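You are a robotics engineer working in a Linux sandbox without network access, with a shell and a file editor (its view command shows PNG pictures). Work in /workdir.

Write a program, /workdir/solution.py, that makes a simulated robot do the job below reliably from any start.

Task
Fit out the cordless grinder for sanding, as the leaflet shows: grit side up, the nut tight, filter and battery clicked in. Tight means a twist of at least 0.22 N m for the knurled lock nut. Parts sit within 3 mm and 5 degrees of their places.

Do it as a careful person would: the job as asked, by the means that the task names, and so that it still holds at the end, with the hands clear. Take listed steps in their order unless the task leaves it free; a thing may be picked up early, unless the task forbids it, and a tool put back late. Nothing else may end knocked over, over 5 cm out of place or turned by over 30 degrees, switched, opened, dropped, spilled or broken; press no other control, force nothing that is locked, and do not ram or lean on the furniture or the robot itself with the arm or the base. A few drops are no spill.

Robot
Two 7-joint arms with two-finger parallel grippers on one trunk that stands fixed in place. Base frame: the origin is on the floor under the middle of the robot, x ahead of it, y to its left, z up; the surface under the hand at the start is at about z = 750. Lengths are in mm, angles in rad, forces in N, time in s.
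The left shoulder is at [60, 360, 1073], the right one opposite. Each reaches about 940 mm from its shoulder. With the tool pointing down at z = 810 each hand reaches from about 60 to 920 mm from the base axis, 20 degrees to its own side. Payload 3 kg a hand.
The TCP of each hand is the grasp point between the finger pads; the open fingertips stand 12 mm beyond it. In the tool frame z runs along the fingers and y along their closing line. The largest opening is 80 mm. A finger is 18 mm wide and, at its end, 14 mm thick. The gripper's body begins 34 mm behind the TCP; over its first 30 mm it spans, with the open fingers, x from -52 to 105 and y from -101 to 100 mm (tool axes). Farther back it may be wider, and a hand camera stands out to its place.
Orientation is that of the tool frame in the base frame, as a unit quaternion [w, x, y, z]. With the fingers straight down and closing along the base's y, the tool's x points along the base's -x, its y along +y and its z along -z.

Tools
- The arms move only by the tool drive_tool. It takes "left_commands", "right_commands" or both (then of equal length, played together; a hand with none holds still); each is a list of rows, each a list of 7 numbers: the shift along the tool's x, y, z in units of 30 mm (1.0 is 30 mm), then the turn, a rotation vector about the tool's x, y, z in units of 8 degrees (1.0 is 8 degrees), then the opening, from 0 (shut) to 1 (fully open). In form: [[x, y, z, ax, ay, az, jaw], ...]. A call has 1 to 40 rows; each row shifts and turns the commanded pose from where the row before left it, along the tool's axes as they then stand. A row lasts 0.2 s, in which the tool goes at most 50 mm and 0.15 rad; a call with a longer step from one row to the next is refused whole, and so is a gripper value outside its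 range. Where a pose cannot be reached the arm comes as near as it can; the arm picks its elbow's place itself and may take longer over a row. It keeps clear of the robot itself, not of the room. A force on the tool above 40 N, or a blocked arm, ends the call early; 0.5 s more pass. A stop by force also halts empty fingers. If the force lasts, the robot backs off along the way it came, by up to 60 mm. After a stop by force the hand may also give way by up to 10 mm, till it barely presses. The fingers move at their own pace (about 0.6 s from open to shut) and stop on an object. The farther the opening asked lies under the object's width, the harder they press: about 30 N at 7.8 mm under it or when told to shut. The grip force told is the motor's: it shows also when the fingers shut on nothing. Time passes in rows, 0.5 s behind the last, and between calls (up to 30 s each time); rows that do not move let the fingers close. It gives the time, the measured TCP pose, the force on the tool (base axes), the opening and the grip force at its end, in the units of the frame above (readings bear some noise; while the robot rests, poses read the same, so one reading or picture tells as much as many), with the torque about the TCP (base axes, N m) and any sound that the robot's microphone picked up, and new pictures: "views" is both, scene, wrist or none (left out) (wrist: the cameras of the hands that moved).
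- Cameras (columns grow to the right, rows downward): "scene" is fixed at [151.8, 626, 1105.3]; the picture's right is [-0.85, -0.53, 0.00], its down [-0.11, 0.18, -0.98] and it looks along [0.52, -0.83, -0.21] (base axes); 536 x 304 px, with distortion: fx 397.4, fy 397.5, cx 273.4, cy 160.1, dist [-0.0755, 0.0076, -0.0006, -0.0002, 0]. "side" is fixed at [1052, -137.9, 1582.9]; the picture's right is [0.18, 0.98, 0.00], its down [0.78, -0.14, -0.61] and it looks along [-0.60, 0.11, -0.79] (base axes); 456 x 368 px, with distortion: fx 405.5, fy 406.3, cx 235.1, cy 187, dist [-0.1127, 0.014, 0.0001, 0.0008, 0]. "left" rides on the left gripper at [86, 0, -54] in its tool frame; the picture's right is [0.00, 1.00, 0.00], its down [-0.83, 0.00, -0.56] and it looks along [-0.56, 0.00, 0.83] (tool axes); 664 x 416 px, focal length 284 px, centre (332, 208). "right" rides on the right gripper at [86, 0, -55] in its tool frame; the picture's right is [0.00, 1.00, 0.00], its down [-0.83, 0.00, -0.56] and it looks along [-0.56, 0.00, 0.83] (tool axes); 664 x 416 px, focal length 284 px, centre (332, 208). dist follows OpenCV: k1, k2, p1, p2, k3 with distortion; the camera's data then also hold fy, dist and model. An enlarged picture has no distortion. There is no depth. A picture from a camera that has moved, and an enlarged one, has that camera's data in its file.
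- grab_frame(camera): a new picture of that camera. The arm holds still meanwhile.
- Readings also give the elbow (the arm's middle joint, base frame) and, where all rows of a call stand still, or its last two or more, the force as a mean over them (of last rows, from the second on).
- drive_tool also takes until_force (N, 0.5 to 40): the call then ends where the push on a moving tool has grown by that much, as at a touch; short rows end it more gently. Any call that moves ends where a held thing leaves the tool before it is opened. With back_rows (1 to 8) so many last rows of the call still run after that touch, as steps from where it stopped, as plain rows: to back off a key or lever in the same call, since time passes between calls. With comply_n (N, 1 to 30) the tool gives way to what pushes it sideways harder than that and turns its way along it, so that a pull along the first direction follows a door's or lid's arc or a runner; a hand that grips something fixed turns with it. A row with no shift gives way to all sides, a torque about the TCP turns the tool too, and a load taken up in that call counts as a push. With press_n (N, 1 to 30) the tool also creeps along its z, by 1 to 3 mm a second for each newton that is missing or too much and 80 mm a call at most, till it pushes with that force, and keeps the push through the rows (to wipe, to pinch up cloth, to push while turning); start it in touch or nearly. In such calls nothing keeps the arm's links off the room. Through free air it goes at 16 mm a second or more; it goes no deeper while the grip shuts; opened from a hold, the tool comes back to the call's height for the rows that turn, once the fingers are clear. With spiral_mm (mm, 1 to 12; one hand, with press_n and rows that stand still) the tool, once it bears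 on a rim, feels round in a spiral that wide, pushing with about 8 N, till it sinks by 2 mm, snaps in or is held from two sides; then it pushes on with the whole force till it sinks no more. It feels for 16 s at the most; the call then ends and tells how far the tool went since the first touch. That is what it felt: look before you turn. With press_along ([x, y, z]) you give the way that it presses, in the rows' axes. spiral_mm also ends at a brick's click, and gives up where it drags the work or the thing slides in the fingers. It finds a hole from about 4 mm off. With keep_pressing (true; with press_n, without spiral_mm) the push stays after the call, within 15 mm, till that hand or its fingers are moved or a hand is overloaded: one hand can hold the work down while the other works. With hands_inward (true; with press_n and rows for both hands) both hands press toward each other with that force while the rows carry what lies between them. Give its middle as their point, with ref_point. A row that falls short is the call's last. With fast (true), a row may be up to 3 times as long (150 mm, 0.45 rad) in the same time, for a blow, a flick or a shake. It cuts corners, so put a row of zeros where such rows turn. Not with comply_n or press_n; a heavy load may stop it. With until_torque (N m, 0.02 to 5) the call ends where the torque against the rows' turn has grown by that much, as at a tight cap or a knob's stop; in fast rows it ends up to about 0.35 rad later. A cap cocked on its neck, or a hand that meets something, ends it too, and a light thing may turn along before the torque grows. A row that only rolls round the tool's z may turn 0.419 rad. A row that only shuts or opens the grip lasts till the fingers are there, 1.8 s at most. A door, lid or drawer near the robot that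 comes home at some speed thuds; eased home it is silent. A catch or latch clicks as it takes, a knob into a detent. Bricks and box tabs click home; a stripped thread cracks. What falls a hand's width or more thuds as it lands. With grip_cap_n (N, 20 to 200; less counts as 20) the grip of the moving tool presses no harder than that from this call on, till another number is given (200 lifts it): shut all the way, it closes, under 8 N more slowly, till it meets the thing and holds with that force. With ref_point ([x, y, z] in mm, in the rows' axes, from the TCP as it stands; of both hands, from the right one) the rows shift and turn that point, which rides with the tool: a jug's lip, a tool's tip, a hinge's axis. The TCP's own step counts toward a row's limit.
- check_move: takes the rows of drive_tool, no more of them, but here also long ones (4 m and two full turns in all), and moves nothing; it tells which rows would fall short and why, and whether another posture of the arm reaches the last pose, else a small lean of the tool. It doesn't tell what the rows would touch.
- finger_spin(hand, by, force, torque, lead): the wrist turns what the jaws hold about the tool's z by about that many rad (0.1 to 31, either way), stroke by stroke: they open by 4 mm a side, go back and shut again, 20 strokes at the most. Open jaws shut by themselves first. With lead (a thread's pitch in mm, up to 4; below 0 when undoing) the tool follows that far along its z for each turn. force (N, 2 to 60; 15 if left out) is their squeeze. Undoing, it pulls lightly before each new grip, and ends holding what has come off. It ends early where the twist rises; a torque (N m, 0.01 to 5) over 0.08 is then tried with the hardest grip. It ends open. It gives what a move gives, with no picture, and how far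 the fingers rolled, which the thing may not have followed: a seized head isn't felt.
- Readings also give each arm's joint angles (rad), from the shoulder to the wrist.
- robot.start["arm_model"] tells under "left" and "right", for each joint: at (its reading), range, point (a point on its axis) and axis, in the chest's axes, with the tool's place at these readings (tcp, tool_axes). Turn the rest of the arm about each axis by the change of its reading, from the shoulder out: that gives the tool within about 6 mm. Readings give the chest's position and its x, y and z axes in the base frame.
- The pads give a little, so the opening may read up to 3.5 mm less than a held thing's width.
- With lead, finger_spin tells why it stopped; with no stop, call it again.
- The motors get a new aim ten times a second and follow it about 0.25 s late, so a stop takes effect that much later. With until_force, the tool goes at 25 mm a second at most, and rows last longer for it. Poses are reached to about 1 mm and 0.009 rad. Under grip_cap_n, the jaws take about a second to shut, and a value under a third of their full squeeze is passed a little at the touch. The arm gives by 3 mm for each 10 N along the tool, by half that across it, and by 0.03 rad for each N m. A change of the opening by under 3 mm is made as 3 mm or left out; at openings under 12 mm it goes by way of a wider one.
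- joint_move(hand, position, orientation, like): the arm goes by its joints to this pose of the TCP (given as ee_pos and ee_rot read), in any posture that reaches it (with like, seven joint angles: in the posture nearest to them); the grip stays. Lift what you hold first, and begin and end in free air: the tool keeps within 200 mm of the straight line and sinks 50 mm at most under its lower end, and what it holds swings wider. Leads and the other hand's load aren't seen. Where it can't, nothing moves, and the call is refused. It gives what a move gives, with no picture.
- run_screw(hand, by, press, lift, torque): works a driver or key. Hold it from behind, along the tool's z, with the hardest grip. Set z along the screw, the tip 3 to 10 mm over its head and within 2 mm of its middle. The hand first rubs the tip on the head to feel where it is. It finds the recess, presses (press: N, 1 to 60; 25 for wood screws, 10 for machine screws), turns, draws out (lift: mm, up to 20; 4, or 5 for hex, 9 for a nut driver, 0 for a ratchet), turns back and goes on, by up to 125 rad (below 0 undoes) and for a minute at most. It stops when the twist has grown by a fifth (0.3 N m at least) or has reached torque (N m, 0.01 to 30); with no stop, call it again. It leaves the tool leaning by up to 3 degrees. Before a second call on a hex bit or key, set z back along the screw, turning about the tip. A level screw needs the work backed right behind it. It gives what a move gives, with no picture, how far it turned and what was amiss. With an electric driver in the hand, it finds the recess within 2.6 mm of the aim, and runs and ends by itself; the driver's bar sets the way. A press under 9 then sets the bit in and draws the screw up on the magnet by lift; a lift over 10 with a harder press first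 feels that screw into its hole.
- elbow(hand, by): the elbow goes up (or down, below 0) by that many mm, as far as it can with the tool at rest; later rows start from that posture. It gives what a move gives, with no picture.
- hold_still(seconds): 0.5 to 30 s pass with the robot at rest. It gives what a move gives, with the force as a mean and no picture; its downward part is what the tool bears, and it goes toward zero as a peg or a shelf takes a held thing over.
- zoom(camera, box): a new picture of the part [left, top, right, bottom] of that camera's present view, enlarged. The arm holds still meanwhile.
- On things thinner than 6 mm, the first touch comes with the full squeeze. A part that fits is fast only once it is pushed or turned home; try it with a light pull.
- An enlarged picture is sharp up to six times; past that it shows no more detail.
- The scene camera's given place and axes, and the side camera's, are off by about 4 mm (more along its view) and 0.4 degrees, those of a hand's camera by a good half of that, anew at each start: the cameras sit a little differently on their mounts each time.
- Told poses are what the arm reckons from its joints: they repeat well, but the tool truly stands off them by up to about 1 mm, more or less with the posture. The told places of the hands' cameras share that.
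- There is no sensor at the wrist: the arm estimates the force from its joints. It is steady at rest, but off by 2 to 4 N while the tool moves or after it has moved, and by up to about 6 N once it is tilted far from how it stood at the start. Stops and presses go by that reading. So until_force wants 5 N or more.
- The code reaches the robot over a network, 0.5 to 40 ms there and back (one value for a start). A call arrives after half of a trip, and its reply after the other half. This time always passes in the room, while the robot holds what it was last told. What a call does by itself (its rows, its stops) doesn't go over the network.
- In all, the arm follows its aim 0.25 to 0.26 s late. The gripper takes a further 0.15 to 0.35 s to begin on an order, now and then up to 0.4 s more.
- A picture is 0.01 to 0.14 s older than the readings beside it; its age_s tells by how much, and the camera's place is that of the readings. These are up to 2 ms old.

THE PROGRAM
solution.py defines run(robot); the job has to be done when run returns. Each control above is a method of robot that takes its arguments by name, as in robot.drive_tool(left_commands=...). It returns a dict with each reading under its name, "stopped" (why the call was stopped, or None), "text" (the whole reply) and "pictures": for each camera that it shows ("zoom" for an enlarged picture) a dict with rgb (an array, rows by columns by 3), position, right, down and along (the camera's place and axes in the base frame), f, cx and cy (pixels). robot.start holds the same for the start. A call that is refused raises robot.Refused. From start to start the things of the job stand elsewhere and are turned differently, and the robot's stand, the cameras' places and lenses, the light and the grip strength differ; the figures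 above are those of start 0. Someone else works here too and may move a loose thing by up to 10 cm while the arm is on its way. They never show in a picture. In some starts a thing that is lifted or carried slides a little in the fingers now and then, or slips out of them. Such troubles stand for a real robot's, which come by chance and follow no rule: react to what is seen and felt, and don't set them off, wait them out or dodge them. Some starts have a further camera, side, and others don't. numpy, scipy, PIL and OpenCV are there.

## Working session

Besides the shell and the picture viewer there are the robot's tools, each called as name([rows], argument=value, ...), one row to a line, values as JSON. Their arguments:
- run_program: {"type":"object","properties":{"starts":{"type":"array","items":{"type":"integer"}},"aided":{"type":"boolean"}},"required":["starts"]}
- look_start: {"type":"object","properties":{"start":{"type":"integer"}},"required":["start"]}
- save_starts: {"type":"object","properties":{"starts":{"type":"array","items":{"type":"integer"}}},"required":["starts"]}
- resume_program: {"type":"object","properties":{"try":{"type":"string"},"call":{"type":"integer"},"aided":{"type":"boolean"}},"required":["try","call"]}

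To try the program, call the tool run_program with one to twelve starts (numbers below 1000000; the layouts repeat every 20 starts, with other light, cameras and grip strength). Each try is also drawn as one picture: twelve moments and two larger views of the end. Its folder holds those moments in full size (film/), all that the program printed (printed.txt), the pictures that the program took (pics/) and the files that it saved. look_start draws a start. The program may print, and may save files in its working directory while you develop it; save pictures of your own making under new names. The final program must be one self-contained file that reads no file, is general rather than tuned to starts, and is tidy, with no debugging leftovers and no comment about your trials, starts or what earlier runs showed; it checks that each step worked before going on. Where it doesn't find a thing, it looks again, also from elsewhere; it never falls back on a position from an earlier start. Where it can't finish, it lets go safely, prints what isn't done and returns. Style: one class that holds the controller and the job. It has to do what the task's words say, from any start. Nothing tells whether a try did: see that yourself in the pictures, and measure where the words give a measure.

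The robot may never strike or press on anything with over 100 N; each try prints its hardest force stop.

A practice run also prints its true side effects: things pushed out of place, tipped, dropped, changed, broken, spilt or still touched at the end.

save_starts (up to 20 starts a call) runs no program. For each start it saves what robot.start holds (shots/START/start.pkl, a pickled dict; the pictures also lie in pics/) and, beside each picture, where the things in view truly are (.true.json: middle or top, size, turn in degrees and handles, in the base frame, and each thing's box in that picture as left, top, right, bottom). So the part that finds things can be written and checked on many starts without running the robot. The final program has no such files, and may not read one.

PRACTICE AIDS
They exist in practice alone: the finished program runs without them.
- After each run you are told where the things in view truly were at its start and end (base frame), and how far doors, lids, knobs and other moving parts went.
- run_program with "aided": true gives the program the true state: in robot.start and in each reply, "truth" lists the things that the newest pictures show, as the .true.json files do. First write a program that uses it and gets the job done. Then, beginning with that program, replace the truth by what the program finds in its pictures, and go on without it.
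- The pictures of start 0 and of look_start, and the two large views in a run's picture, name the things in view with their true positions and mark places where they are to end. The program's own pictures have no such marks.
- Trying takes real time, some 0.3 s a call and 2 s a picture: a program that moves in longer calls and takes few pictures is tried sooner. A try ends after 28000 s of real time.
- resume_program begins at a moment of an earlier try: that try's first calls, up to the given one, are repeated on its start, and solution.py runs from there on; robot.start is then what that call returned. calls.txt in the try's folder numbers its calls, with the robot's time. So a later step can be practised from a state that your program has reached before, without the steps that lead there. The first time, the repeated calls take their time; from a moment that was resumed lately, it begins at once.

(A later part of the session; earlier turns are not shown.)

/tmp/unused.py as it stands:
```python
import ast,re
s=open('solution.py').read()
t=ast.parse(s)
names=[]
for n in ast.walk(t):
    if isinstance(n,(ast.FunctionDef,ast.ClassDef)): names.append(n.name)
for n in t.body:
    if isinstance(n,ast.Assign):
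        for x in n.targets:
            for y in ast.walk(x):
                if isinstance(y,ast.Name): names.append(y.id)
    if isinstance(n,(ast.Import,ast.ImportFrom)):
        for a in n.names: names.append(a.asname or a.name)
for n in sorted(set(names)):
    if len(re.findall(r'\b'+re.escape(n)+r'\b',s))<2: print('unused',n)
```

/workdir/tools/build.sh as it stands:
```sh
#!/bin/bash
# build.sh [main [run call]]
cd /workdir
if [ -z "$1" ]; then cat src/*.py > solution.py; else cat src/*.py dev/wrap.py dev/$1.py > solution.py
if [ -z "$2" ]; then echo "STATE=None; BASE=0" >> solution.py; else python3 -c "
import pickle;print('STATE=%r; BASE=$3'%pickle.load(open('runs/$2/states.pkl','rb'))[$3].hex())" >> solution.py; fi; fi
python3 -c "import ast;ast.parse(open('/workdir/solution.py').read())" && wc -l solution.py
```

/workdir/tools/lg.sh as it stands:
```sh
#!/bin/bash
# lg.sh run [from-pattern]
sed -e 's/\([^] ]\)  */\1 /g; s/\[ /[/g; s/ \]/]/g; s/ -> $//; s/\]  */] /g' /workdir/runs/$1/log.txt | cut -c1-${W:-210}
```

run_program(starts=[401,404,418,423,410,411,412,413,414,415])

```text
start 401: the program ran to its end; ended at 730 s after 397 calls; force stops 0; side effects: none; picture: runs/073_start401/film.png
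truly, at the start (base frame, mm): disc guard middle [688.0, 264.0, 770.0], turned 152.0 degrees; brass inner flange middle [449.0, -310.0, 754.0], turned 130.0 degrees; rubber backing pad middle [715.0, 0.0, 803.0], turned -90.0 degrees; red fibre disc middle [715.0, -135.0, 805.0], turned -90.0 degrees; knurled lock nut middle [692.0, -223.0, 774.0], turned 76.0 degrees; orange dust filter middle [710.0, -285.0, 793.0], turned -90.0 degrees; battery pack middle [572.0, 237.0, 787.0], turned 90.0 degrees; used sanding disc middle [535.0, 405.0, 851.0], turned -90.0 degrees; grinder pad middle [535.0, 405.0, 844.0], turned to 0.0 degrees (shut 0.0, open 360.0); cordless grinder middle [604.0, -71.0, 833.0], turned -90.0 degrees; glue spreader middle [575.0, 555.0, 1021.0], turned -65.0 degrees; flat file middle [605.0, 325.0, 752.0], turned 3.0 degrees; angle grinder middle [656.0, 405.0, 786.0], turned 180.0 degrees; cut-off glue bottle middle [575.0, 555.0, 885.0], turned -90.0 degrees; laminate chip middle [390.0, -365.0, 751.0], turned -30.0 degrees; grinder kit board middle [720.0, -85.0, 785.0], turned -90.0 degrees
truly, at the end (base frame, mm): disc guard middle [605.0, -162.0, 857.0], turned -90.0 degrees; brass inner flange middle [606.0, -180.0, 856.0], turned 129.0 degrees; rubber backing pad middle [605.0, -180.0, 868.0], turned -1.0 degrees; red fibre disc middle [604.0, -180.0, 876.0], turned 7.0 degrees; knurled lock nut middle [605.0, -180.0, 882.0], turned 68.0 degrees; orange dust filter middle [605.0, -30.0, 831.0], turned -90.0 degrees; battery pack middle [605.0, 45.0, 822.0], turned -90.0 degrees; glue spreader middle [575.0, 555.0, 1021.0], turned -65.0 degrees; used sanding disc middle [535.0, 405.0, 851.0], turned -90.0 degrees; grinder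 pad middle [535.0, 405.0, 844.0], turned to 0.0 degrees (shut 0.0, open 360.0); cut-off glue bottle middle [575.0, 555.0, 885.0], turned -90.0 degrees; angle grinder middle [656.0, 405.0, 786.0], turned 180.0 degrees; laminate chip middle [390.0, -365.0, 751.0], turned -30.0 degrees
truly, parts that move: grinder pad turns from 0 (shut) to 360 (open) degrees: 0 at the start, 0 to 0 on the way, 0 at the end; spindle lock button slides from 0 (shut) to 4 (open) mm: -0 at the start, -0 to -0 on the way, -0 at the end
The grinder is fitted out.

start 404: the program ran to its end; ended at 827 s after 463 calls; force stops 0; side effects: none; picture: runs/073_start404/film.png
truly, at the start (base frame, mm): disc guard middle [710.0, 147.0, 785.0], turned -90.0 degrees; brass inner flange middle [539.0, -24.0, 772.0], turned 80.0 degrees; rubber backing pad middle [715.0, 0.0, 803.0], turned -90.0 degrees; red fibre disc middle [715.0, -135.0, 805.0], turned -90.0 degrees; knurled lock nut middle [676.0, -211.0, 774.0], turned 2.0 degrees; orange dust filter middle [710.0, -285.0, 793.0], turned -90.0 degrees; battery pack middle [595.0, 251.0, 774.0], turned 80.0 degrees; glue spreader middle [575.0, 555.0, 1021.0], turned -65.0 degrees; used sanding disc middle [535.0, 405.0, 851.0], turned -90.0 degrees; cordless grinder middle [604.0, -71.0, 833.0], turned -90.0 degrees; grinder pad middle [535.0, 405.0, 844.0], turned to 0.0 degrees (shut 0.0, open 360.0); grinder leaflet middle [866.0, -85.0, 901.0], turned -90.0 degrees; grinder kit board middle [720.0, -85.0, 785.0], turned -90.0 degrees; cut-off glue bottle middle [575.0, 555.0, 885.0], turned -90.0 degrees; angle grinder middle [656.0, 405.0, 786.0], turned 180.0 degrees; flat file middle [605.0, 325.0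, 752.0], turned 3.0 degrees
truly, at the end (base frame, mm): disc guard middle [605.0, -162.0, 857.0], turned -90.0 degrees; brass inner flange middle [605.0, -179.0, 856.0], turned 48.0 degrees; rubber backing pad middle [605.0, -180.0, 868.0], turned 2.0 degrees; red fibre disc middle [605.0, -180.0, 876.0], turned 10.0 degrees; knurled lock nut middle [605.0, -180.0, 882.0], turned -3.0 degrees; orange dust filter middle [605.0, -30.0, 831.0], turned -90.0 degrees; battery pack middle [605.0, 46.0, 822.0], turned -90.0 degrees; glue spreader middle [575.0, 555.0, 1021.0], turned -65.0 degrees; used sanding disc middle [535.0, 405.0, 851.0], turned -90.0 degrees; grinder pad middle [535.0, 405.0, 844.0], turned to 0.0 degrees (shut 0.0, open 360.0); cut-off glue bottle middle [575.0, 555.0, 885.0], turned -90.0 degrees; laminate chip middle [475.0, 485.0, 751.0], turned -65.0 degrees; angle grinder middle [656.0, 405.0, 786.0], turned 180.0 degrees; grinder switch middle [633.0, 439.0, 780.0], slid to 0.0 (shut 0.0, open 11.0); laminate chip middle [390.0, -365.0, 751.0], turned -30.0 degrees
truly, parts that move: grinder pad turns from 0 (shut) to 360 (open) degrees: 0 at the start, 0 to 0 on the way, 0 at the end; grinder switch slides from 0 (shut) to 11 (open) mm: 0 at the start, 0 to 0 on the way, 0 at the end
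The grinder is fitted out.

start 418: the program ran to its end; ended at 816 s after 457 calls; force stops 0; side effects: none; picture: runs/073_start418/film.png
truly, at the start (base frame, mm): disc guard middle [760.0, 347.0, 785.0], turned -90.0 degrees; brass inner flange middle [510.0, 68.0, 754.0], turned -55.0 degrees; rubber backing pad middle [765.0, 200.0, 803.0], turned -90.0 degrees; red fibre disc middle [765.0, 65.0, 805.0], turned -90.0 degrees; knurled lock nut middle [632.0, -64.0, 774.0], turned -170.0 degrees; orange dust filter middle [760.0, -85.0, 793.0], turned -90.0 degrees; battery pack middle [658.0, 362.0, 792.0], turned 166.0 degrees; used sanding disc middle [585.0, 605.0, 851.0], turned -90.0 degrees; grinder pad middle [585.0, 605.0, 844.0], turned to 0.0 degrees (shut 0.0, open 360.0); cordless grinder middle [654.0, 129.0, 833.0], turned -90.0 degrees; laminate chip middle [440.0, -165.0, 751.0], turned -30.0 degrees; glue spreader middle [625.0, 755.0, 1021.0], turned -65.0 degrees; flat file middle [655.0, 525.0, 752.0], turned 3.0 degrees; laminate chip middle [770.0, -200.0, 751.0], turned 50.0 degrees; angle grinder middle [706.0, 605.0, 786.0], turned 180.0 degrees; grinder kit board middle [770.0, 115.0, 785.0], turned -90.0 degrees
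truly, at the end (base frame, mm): disc guard middle [654.0, 38.0, 857.0], turned -91.0 degrees; brass inner flange middle [654.0, 20.0, 856.0], turned -56.0 degrees; rubber backing pad middle [654.0, 21.0, 868.0], turned 18.0 degrees; red fibre disc middle [653.0, 20.0, 876.0], turned 34.0 degrees; knurled lock nut middle [654.0, 20.0, 882.0], turned 173.0 degrees; orange dust filter middle [655.0, 170.0, 831.0], turned -90.0 degrees; battery pack middle [655.0, 246.0, 822.0], turned -91.0 degrees; used sanding disc middle [585.0, 605.0, 851.0], turned -90.0 degrees; grinder pad middle [585.0, 605.0, 844.0], turned to 0.0 degrees (shut 0.0, open 360.0); glue spreader middle [625.0, 755.0, 1021.0], turned -65.0 degrees
truly, parts that move: grinder pad turns from 0 (shut) to 360 (open) degrees: 0 at the start, 0 to 0 on the way, 0 at the end
Fitting the battery: the battery is no longer where it was.
The grinder is fitted out.

start 423: the program ran to its end; ended at 663 s after 343 calls; force stops 0; side effects: none; picture: runs/073_start423/film.png
truly, at the start (base frame, mm): disc guard middle [726.0, 376.0, 785.0], turned -165.0 degrees; brass inner flange middle [555.0, 207.0, 772.0], turned 3.0 degrees; rubber backing pad middle [765.0, 200.0, 803.0], turned -90.0 degrees; red fibre disc middle [765.0, 65.0, 805.0], turned -90.0 degrees; knurled lock nut middle [688.0, -88.0, 774.0], turned -112.0 degrees; orange dust filter middle [760.0, -85.0, 792.0], turned -90.0 degrees; battery pack middle [615.0, 347.0, 806.0], turned -90.0 degrees; used sanding disc middle [585.0, 605.0, 851.0], turned -90.0 degrees; grinder pad middle [585.0, 605.0, 844.0], turned to 0.0 degrees (shut 0.0, open 360.0); cordless grinder middle [654.0, 129.0, 833.0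], turned -90.0 degrees
truly, at the end (base frame, mm): disc guard middle [654.0, 35.0, 857.0], turned -90.0 degrees; brass inner flange middle [654.0, 16.0, 856.0], turned 8.0 degrees; rubber backing pad middle [655.0, 17.0, 868.0], turned 1.0 degrees; red fibre disc middle [653.0, 16.0, 876.0], turned 30.0 degrees; knurled lock nut middle [654.0, 16.0, 882.0], turned -153.0 degrees; orange dust filter middle [655.0, 166.0, 831.0], turned -90.0 degrees; battery pack middle [655.0, 242.0, 822.0], turned -90.0 degrees; used sanding disc middle [585.0, 605.0, 851.0], turned -90.0 degrees; grinder pad middle [585.0, 605.0, 844.0], turned to 0.0 degrees (shut 0.0, open 360.0); glue spreader middle [625.0, 755.0, 1021.0], turned -65.0 degrees
truly, parts that move: grinder pad turns from 0 (shut) to 360 (open) degrees: 0 at the start, 0 to 0 on the way, 0 at the end
The grinder is fitted out.

start 410: the program ran to its end; ended at 868 s after 488 calls; force stops 0; side effects: none; picture: runs/073_start410/film.png
truly, at the start (base frame, mm): disc guard middle [760.0, 197.0, 785.0], turned -90.0 degrees; brass inner flange middle [507.0, -97.0, 754.0], turned 177.0 degrees; rubber backing pad middle [765.0, 50.0, 803.0], turned -90.0 degrees; red fibre disc middle [765.0, -85.0, 805.0], turned -90.0 degrees; knurled lock nut middle [620.0, -227.0, 774.0], turned -78.0 degrees; orange dust filter middle [760.0, -235.0, 793.0], turned -90.0 degrees; battery pack middle [634.0, 281.0, 788.0], turned 90.0 degrees; cordless grinder middle [654.0, -21.0, 833.0], turned -90.0 degrees; used sanding disc middle [585.0, 455.0, 851.0], turned -90.0 degrees; grinder pad middle [585.0, 455.0, 844.0], turned to 0.0 degrees (shut 0.0, open 360.0); glue spreader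 middle [625.0, 605.0, 1021.0], turned -65.0 degrees; laminate chip middle [440.0, -315.0, 751.0], turned -30.0 degrees; flat file middle [655.0, 375.0, 752.0], turned 3.0 degrees; grinder kit board middle [770.0, -35.0, 785.0], turned -90.0 degrees
truly, at the end (base frame, mm): disc guard middle [655.0, -112.0, 857.0], turned -90.0 degrees; brass inner flange middle [656.0, -130.0, 856.0], turned 177.0 degrees; rubber backing pad middle [655.0, -129.0, 868.0], turned -10.0 degrees; red fibre disc middle [654.0, -130.0, 876.0], turned 11.0 degrees; knurled lock nut middle [655.0, -130.0, 882.0], turned 126.0 degrees; orange dust filter middle [656.0, 20.0, 831.0], turned -90.0 degrees; battery pack middle [656.0, 96.0, 822.0], turned -90.0 degrees; glue spreader middle [625.0, 605.0, 1021.0], turned -65.0 degrees; used sanding disc middle [585.0, 455.0, 851.0], turned -90.0 degrees; grinder pad middle [585.0, 455.0, 844.0], turned to 0.0 degrees (shut 0.0, open 360.0); cut-off glue bottle middle [625.0, 605.0, 885.0], turned -90.0 degrees
truly, parts that move: grinder pad turns from 0 (shut) to 360 (open) degrees: 0 at the start, 0 to 0 on the way, 0 at the end
Fitting the filter: the filter slipped out of the fingers.
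Fitting the battery: the battery is no longer where it was.
Fitting the battery: the battery slipped out of the fingers.
The grinder is fitted out.

start 411: the program ran to its end; ended at 747 s after 415 calls; force stops 0; side effects: none; picture: runs/073_start411/film.png
truly, at the start (base frame, mm): disc guard middle [710.0, 197.0, 785.0], turned -90.0 degrees; brass inner flange middle [552.0, -294.0, 772.0], turned 109.0 degrees; rubber backing pad middle [715.0, 50.0, 803.0], turned -90.0 degrees; red fibre disc middle [715.0, -85.0, 805.0], turned -90.0 degrees; knurled lock nut middle [610.0, -250.0, 774.0], turned -90.0 degrees; orange dust filter middle [710.0, -235.0, 793.0], turned -90.0 degrees; battery pack middle [692.0, 294.0, 785.0], turned 90.0 degrees; used sanding disc middle [535.0, 455.0, 851.0], turned -90.0 degrees; grinder pad middle [535.0, 455.0, 844.0], turned to 0.0 degrees (shut 0.0, open 360.0); glue spreader middle [575.0, 605.0, 1021.0], turned -65.0 degrees; cordless grinder middle [604.0, -21.0, 833.0], turned -90.0 degrees; angle grinder middle [656.0, 455.0, 786.0], turned 180.0 degrees; flat file middle [605.0, 375.0, 752.0], turned 3.0 degrees; cut-off glue bottle middle [575.0, 605.0, 885.0], turned -90.0 degrees; grinder leaflet middle [866.0, -35.0, 901.0], turned -90.0 degrees; grinder kit board middle [720.0, -35.0, 785.0], turned -90.0 degrees
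truly, at the end (base frame, mm): disc guard middle [604.0, -112.0, 857.0], turned -90.0 degrees; brass inner flange middle [605.0, -130.0, 856.0], turned 108.0 degrees; rubber backing pad middle [605.0, -130.0, 868.0], turned 0.0 degrees; red fibre disc middle [605.0, -131.0, 876.0], turned 8.0 degrees; knurled lock nut middle [605.0, -130.0, 882.0], turned -97.0 degrees; orange dust filter middle [605.0, 20.0, 831.0], turned -90.0 degrees; battery pack middle [605.0, 95.0, 822.0], turned -90.0 degrees; glue spreader middle [575.0, 605.0, 1021.0], turned -65.0 degrees; used sanding disc middle [535.0, 455.0, 851.0], turned -90.0 degrees; grinder pad middle [535.0, 455.0, 844.0], turned to 0.0 degrees (shut 0.0, open 360.0); cut-off glue bottle middle [575.0, 605.0, 885.0], turned -90.0 degrees; angle grinder middle [656.0, 455.0, 786.0], turned 180.0 degrees
truly, parts that move: grinder pad turns from 0 (shut) to 360 (open) degrees: 0 at the start, 0 to 0 on the way, 0 at the end
Fitting the lock nut: the lock nut is no longer where it was.
The grinder is fitted out.

start 412: the program ran to its end; ended at 701 s after 387 calls; force stops 0; side effects: none; picture: runs/073_start412/film.png
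truly, at the start (base frame, mm): disc guard middle [580.0, 239.0, 774.0], turned 93.0 degrees; brass inner flange middle [491.0, -279.0, 772.0], turned -45.0 degrees; rubber backing pad middle [715.0, 0.0, 803.0], turned -90.0 degrees; red fibre disc middle [715.0, -135.0, 805.0], turned -90.0 degrees; knurled lock nut middle [640.0, -252.0, 774.0], turned -164.0 degrees; orange dust filter middle [710.0, -285.0, 793.0], turned -90.0 degrees; battery pack middle [565.0, 147.0, 806.0], turned -90.0 degrees; glue spreader middle [575.0, 555.0, 1021.0], turned -65.0 degrees; used sanding disc middle [535.0, 405.0, 851.0], turned -90.0 degrees; grinder pad middle [535.0, 405.0, 844.0], turned to 0.0 degrees (shut 0.0, open 360.0); angle grinder middle [656.0, 405.0, 786.0], turned 180.0 degrees; cut-off glue bottle middle [575.0, 555.0, 885.0], turned -90.0 degrees; flat file middle [605.0, 325.0, 752.0], turned 3.0 degrees; cordless grinder middle [604.0, -71.0, 833.0], turned -90.0 degrees; grinder switch middle [633.0, 439.0, 780.0], slid to 0.0 (shut 0.0, open 11.0); laminate chip middle [720.0, -400.0, 751.0], turned 50.0 degrees
truly, at the end (base frame, mm): disc guard middle [605.0, -161.0, 857.0], turned -90.0 degrees; brass inner flange middle [605.0, -179.0, 856.0], turned -55.0 degrees; rubber backing pad middle [605.0, -179.0, 868.0], turned 0.0 degrees; red fibre disc middle [604.0, -180.0, 876.0], turned 8.0 degrees; knurled lock nut middle [605.0, -179.0, 882.0], turned 70.0 degrees; orange dust filter middle [605.0, -29.0, 831.0], turned -90.0 degrees; battery pack middle [605.0, 46.0, 822.0], turned -91.0 degrees; glue spreader middle [575.0, 555.0, 1021.0], turned -65.0 degrees; used sanding disc middle [535.0, 405.0, 851.0], turned -90.0 degrees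; grinder pad middle [535.0, 405.0, 844.0], turned to 0.0 degrees (shut 0.0, open 360.0); cut-off glue bottle middle [575.0, 555.0, 885.0], turned -90.0 degrees; angle grinder middle [656.0, 405.0, 786.0], turned 180.0 degrees; laminate chip middle [390.0, -365.0, 751.0], turned -30.0 degrees
truly, parts that move: grinder pad turns from 0 (shut) to 360 (open) degrees: 0 at the start, 0 to 0 on the way, 0 at the end; grinder switch slides from 0 (shut) to 11 (open) mm: 0 at the start, 0 to 0 on the way, 0 at the end
The grinder is fitted out.

start 413: the program ran to its end; ended at 703 s after 387 calls; force stops 0; side effects: none; picture: runs/073_start413/film.png
truly, at the start (base frame, mm): disc guard middle [710.0, 247.0, 785.0], turned -90.0 degrees; brass inner flange middle [438.0, -175.0, 754.0], turned 7.0 degrees; rubber backing pad middle [715.0, 100.0, 803.0], turned -90.0 degrees; red fibre disc middle [715.0, -35.0, 805.0], turned -90.0 degrees; knurled lock nut middle [620.0, -162.0, 774.0], turned -69.0 degrees; orange dust filter middle [710.0, -185.0, 792.0], turned -90.0 degrees; battery pack middle [565.0, 247.0, 806.0], turned -90.0 degrees; used sanding disc middle [535.0, 505.0, 851.0], turned -90.0 degrees; grinder pad middle [535.0, 505.0, 844.0], turned to 0.0 degrees (shut 0.0, open 360.0); cordless grinder middle [604.0, 29.0, 833.0], turned -90.0 degrees; glue spreader middle [575.0, 655.0, 1021.0], turned -65.0 degrees; flat file middle [605.0, 425.0, 752.0], turned 3.0 degrees; angle grinder middle [656.0, 505.0, 786.0], turned 180.0 degrees; laminate chip middle [390.0, -265.0, 751.0], turned -30.0 degrees; laminate chip middle [720.0, -300.0, 751.0], turned 50.0 degrees; grinder kit board middle [720.0, 15.0, 785.0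], turned -90.0 degrees
truly, at the end (base frame, mm): disc guard middle [605.0, -62.0, 857.0], turned -90.0 degrees; brass inner flange middle [606.0, -80.0, 856.0], turned 6.0 degrees; rubber backing pad middle [606.0, -80.0, 868.0], turned 5.0 degrees; red fibre disc middle [604.0, -80.0, 876.0], turned 39.0 degrees; knurled lock nut middle [605.0, -80.0, 882.0], turned -76.0 degrees; orange dust filter middle [605.0, 70.0, 831.0], turned -90.0 degrees; battery pack middle [605.0, 146.0, 822.0], turned -90.0 degrees; glue spreader middle [575.0, 655.0, 1021.0], turned -65.0 degrees; used sanding disc middle [535.0, 505.0, 851.0], turned -90.0 degrees; grinder pad middle [535.0, 505.0, 844.0], turned to 0.0 degrees (shut 0.0, open 360.0); cut-off glue bottle middle [575.0, 655.0, 885.0], turned -90.0 degrees
truly, parts that move: grinder pad turns from 0 (shut) to 360 (open) degrees: 0 at the start, 0 to 0 on the way, 0 at the end
Fitting the flange: the flange slipped out of the fingers.
The grinder is fitted out.

start 414: the program ran to its end; ended at 706 s after 359 calls; force stops 0; side effects: none; picture: runs/073_start414/film.png
truly, at the start (base frame, mm): disc guard middle [672.0, 233.0, 785.0], turned 148.0 degrees; brass inner flange middle [489.0, -238.0, 772.0], turned 59.0 degrees; rubber backing pad middle [715.0, 50.0, 803.0], turned -90.0 degrees; red fibre disc middle [715.0, -85.0, 805.0], turned -90.0 degrees; knurled lock nut middle [633.0, -200.0, 774.0], turned 155.0 degrees; orange dust filter middle [710.0, -235.0, 792.0], turned -90.0 degrees; battery pack middle [565.0, 197.0, 806.0], turned -90.0 degrees; used sanding disc middle [535.0, 455.0, 851.0], turned -90.0 degrees; grinder pad middle [535.0, 455.0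, 844.0], turned to 0.0 degrees (shut 0.0, open 360.0); glue spreader middle [575.0, 605.0, 1021.0], turned -65.0 degrees; cordless grinder middle [604.0, -21.0, 833.0], turned -90.0 degrees; angle grinder middle [656.0, 455.0, 786.0], turned 180.0 degrees; grinder leaflet middle [866.0, -35.0, 901.0], turned -90.0 degrees; flat file middle [605.0, 375.0, 752.0], turned 3.0 degrees; grinder kit board middle [720.0, -35.0, 785.0], turned -90.0 degrees; cut-off glue bottle middle [575.0, 605.0, 885.0], turned -90.0 degrees
truly, at the end (base frame, mm): disc guard middle [604.0, -112.0, 857.0], turned -90.0 degrees; brass inner flange middle [605.0, -130.0, 856.0], turned 58.0 degrees; rubber backing pad middle [605.0, -131.0, 868.0], turned 0.0 degrees; red fibre disc middle [604.0, -129.0, 876.0], turned 2.0 degrees; knurled lock nut middle [605.0, -130.0, 882.0], turned 21.0 degrees; orange dust filter middle [605.0, 20.0, 831.0], turned -90.0 degrees; battery pack middle [605.0, 96.0, 822.0], turned -91.0 degrees; glue spreader middle [575.0, 605.0, 1021.0], turned -65.0 degrees; used sanding disc middle [535.0, 455.0, 851.0], turned -90.0 degrees; grinder pad middle [535.0, 455.0, 844.0], turned to 0.0 degrees (shut 0.0, open 360.0); cut-off glue bottle middle [575.0, 605.0, 885.0], turned -90.0 degrees; laminate chip middle [475.0, 535.0, 751.0], turned -65.0 degrees; angle grinder middle [656.0, 455.0, 786.0], turned 180.0 degrees; grinder switch middle [633.0, 489.0, 780.0], slid to 0.0 (shut 0.0, open 11.0)
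truly, parts that move: grinder pad turns from 0 (shut) to 360 (open) degrees: 0 at the start, 0 to 0 on the way, 0 at the end; grinder switch slides from 0 (shut) to 11 (open) mm: 0 at the start, 0 to 0 on the way, 0 at the end
The grinder is fitted out.

start 415: the program ran to its end; ended at 710 s after 371 calls; force stops 0; side effects: none; picture: runs/073_start415/film.png
truly, at the start (base frame, mm): disc guard middle [662.0, 292.0, 774.0], turned -92.0 degrees; brass inner flange middle [493.0, -62.0, 754.0], turned -47.0 degrees; rubber backing pad middle [765.0, 50.0, 803.0], turned -90.0 degrees; red fibre disc middle [765.0, -85.0, 805.0], turned -90.0 degrees; knurled lock nut middle [660.0, -250.0, 774.0], turned -90.0 degrees; orange dust filter middle [760.0, -235.0, 793.0], turned -90.0 degrees; battery pack middle [654.0, 188.0, 792.0], turned -159.0 degrees; used sanding disc middle [585.0, 455.0, 851.0], turned -90.0 degrees; grinder pad middle [585.0, 455.0, 844.0], turned to 0.0 degrees (shut 0.0, open 360.0); cordless grinder middle [654.0, -21.0, 833.0], turned -90.0 degrees; flat file middle [655.0, 375.0, 752.0], turned 3.0 degrees; glue spreader middle [625.0, 605.0, 1021.0], turned -65.0 degrees; angle grinder middle [706.0, 455.0, 786.0], turned 180.0 degrees; laminate chip middle [440.0, -315.0, 751.0], turned -30.0 degrees; cut-off glue bottle middle [625.0, 605.0, 885.0], turned -90.0 degrees; laminate chip middle [525.0, 535.0, 751.0], turned -65.0 degrees
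truly, at the end (base frame, mm): disc guard middle [656.0, -112.0, 857.0], turned -91.0 degrees; brass inner flange middle [655.0, -130.0, 856.0], turned -55.0 degrees; rubber backing pad middle [656.0, -129.0, 868.0], turned 9.0 degrees; red fibre disc middle [655.0, -130.0, 876.0], turned 9.0 degrees; knurled lock nut middle [655.0, -130.0, 882.0], turned 79.0 degrees; orange dust filter middle [655.0, 20.0, 831.0], turned -90.0 degrees; battery pack middle [655.0, 95.0, 822.0], turned -90.0 degrees; glue spreader middle [625.0, 605.0, 1021.0], turned -65.0 degrees; used sanding disc middle [585.0, 455.0, 851.0], turned -90.0 degrees; grinder pad middle [585.0, 455.0, 844.0], turned to 0.0 degrees (shut 0.0, open 360.0); cut-off glue bottle middle [625.0, 605.0, 885.0], turned -90.0 degrees
truly, parts that move: grinder pad turns from 0 (shut) to 360 (open) degrees: 0 at the start, 0 to 0 on the way, 0 at the end; spindle lock button slides from 0 (shut) to 4 (open) mm: -0 at the start, -0 to -0 on the way, -0 at the end
The grinder is fitted out.
```

```bash
cd /workdir && cat > tools/disc.sh <<'E'
#!/bin/bash
cd /workdir; for d in runs/$1*; do [ -f $d/log.txt ] && tools/lg.sh ${d#runs/} | awk -v r=${d#runs/} '/take_by_rim fibre disc/{on=1; o=""; next} on&&/\* (left|right)/{o=o" "$NF; s=$0; sub(/.*F \[/,"",s); sub(/\].*/,"",s); split(s,a," "); f=sqrt(a[1]^2+a[2]^2+a[3]^2); if(f>6) o=o"(F"int(f)")"; next} on{print r, "|", o; on=0}'; done
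E
chmod +x tools/disc.sh; tools/disc.sh 073; tools/lg.sh 073_start423 | grep -E "install|sight_kit" | sed -E 's/.*sight_kit.*kit <\[([^]]*)\].*/\1/' | awk '/install/{printf "\n%s: ",$3;next}{printf "%s ",$2}'; echo; tools/lg.sh 073_start423 | grep -A22 "take_by_rim fibre" | cut -c1-110; grep -h "!!" runs/073*/log.txt | grep -vE "no longer where|slipped" | sed 's/  */ /g' | cut -c1-150 | head
```

```text
073_start401 |  48.1 45.1 40.9 38.0 34.0 29.9 26.0 22.3 17.5 14.5 5.3(F8) 0.7 0.7
073_start404 |  47.9 44.8 41.0 38.0 33.8 30.0 26.2 22.0 17.5 14.4 5.7(F6) 0.8 0.8
073_start410 |  48.6 44.8 40.8 37.8 33.8 30.8 26.7 23.2 17.6 14.6 5.7 0.8 0.5
073_start411 |  48.0 45.0 41.0 38.0 34.0 30.0 26.3 22.7 18.1 15.7 6.6(F6) 0.9 0.7
073_start412 |  48.0 45.0 40.9 38.1 34.1 30.1 26.0 22.3 17.4 14.3 5.9 0.9 0.6
073_start413 |  48.6 44.7 40.8 37.8 33.6 30.6 27.0 23.4 18.0 15.0 6.6(F10) 0.9 0.6
073_start414 |  48.0 45.0 41.1 38.1 33.9 30.0 26.1 22.2 17.1 14.1 3.6(F7) 0.3 0.3
073_start415 |  48.5 44.6 41.6 37.6 33.7 30.7 26.7 22.8(F6) 17.2 13.2 5.0 0.7 0.7
073_start418 |  70.9 68.0 64.1 61.0 58.0 55.1 52.0 48.1 45.0 41.9 39.1 34.9 29.0 25.0 22.1 17.1 7.6(F7) 1.1 0.9
073_start423 |  71.0 68.0 64.0 61.0 58.0 55.0 52.0 48.0 45.0 42.0 39.0 35.0 29.2 26.0 22.5(F6) 17.2(F6) 4.5(F8) 0.8 0.5
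20.7 20.8 
guard: 19.7 20.6 20.6 21.1 
flange: 20.4 21. 21.3 
backing: 20.7 21.1 
fibre: 19.9 17. 
lock: 16. 16.7 16.4 16.5 16.6 16.7 16. 16.2 
filter: 16.7 15.9 15.7 16.1 
battery: 16.3 16.5 16.3 16.6 
[147] take_by_rim fibre disc {left <[1.4 16. 10.3] [-7.7 -176.8 28.]> d13 w71 r180 <[0. 0. 107.] [0. 0. 25.]>}
[148] * left [110.4 60.6 45.8] F [-1.9 1.5 -0.9] o 71.0 
[149] * left [110.1 62. 45.9] F [-2.1 0.4 0.3] o 68.0 
[150] * left [111.6 64.4 45.9] F [-1.3 0.7 -0.2] o 64.0 
[151] * left [110.7 65.1 46.9] F [-1.5 0.2 0.] o 61.0 
[152] * left [111.1 66.4 45.9] F [-2.1 1. 0.5] o 58.0 
[153] * left [111.2 68.9 46.9] F [-1.4 0.5 0.2] o 55.0 
[154] * left [110.9 70.1 46.] F [-1.4 0.1 0.2] o 52.0 
[155] * left [111.7 71.1 47.] F [-1.8 0.1 -0.3] o 48.0 
[156] * left [111.9 73.6 47.1] F [-2.1 0.7 0.5] o 45.0 
[157] * left [111.5 75.1 46.6] F [-1. 1.7 0.6] o 42.0 
[158] * left [112.2 75.8 46.6] F [-0.8 1.9 0.5] o 39.0 
[159] * left [111.7 78.4 47.4] F [-2.3 0.9 0.1] o 35.0 
[160] * left [112.6 80.8 51.2] F [-1.4 2.7 -0.8] o 29.2 
[161] * left [112.7 82.5 54.2] F [-2.2 4.5 -1.2] o 26.0 
[162] * left [112.5 84.4 55.5] F [-0.5 6.7 -1.1] o 22.5 
[163] * left [112.8 85.3 59.4] F [0.2 5.3 -3.6] o 17.2 
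[164] * left [113.9 85. 65.1] F [-1.5 5.5 6.5] o 4.5 
[165] * left {'until_force': 22} [108.9 60. 86.5] F [-2.4 0.2 2.3] o 0.8 
[166] * left {'until_force': 22} [108.6 59.9 115.7] F [-0.8 -0.5 -0.6] o 0.5 
[166] sight_held -> in hand <[0.8 0.8 49.6] [69.2 -69.3 69.3]> at <[105.7 36.5 72.1] [49.8 45.7 -85.2]> m0.96
[167] travel <[554. -28.3 911.1] [-88. 55.7 -46.6]> -> 5 calls room 13 j [0.6 0.6 0.4 2. -1.8 1.5 -2.2] (19s)
[172] watch_spindle -> (5s)
```

```bash
cd /workdir && for b in 038 040 047 050 053 063 065 068 069 073; do cat runs/${b}_*/printed.txt; done | grep -E "slipped|left the tool" | sort | uniq -c; for b in 038 040 047 050 053 063 065 068 069 073; do ls -d runs/${b}_*; done | wc -l; cat runs/068_start407/printed.txt; tools/build.sh; python3 /tmp/unused.py; awk 'length>120' solution.py; cp solution.py dev/solution_074.py
```

```text
      1 Fitting the backing pad: the backing pad slipped out of the fingers.
     10 Fitting the battery: the battery slipped out of the fingers.
      1 Fitting the filter: stopped in row 1 (right hand): the held thing left the tool; the commanded pose is now the measured one.
      6 Fitting the filter: the filter slipped out of the fingers.
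      8 Fitting the flange: the flange slipped out of the fingers.
      4 Fitting the guard: the guard slipped out of the fingers.
      1 Fitting the lock nut: the filter slipped out of the fingers.
     14 Fitting the lock nut: the lock nut slipped out of the fingers.
      1 Trouble: the filter slipped out of the fingers.
96
Fitting the lock nut: the filter is no longer where it was.
Trouble: the filter slipped out of the fingers.
Fitting the filter: stopped in row 1 (right hand): the held thing left the tool; the commanded pose is now the measured one.
The grinder is fitted out.
1907 solution.py
unused __init__
```

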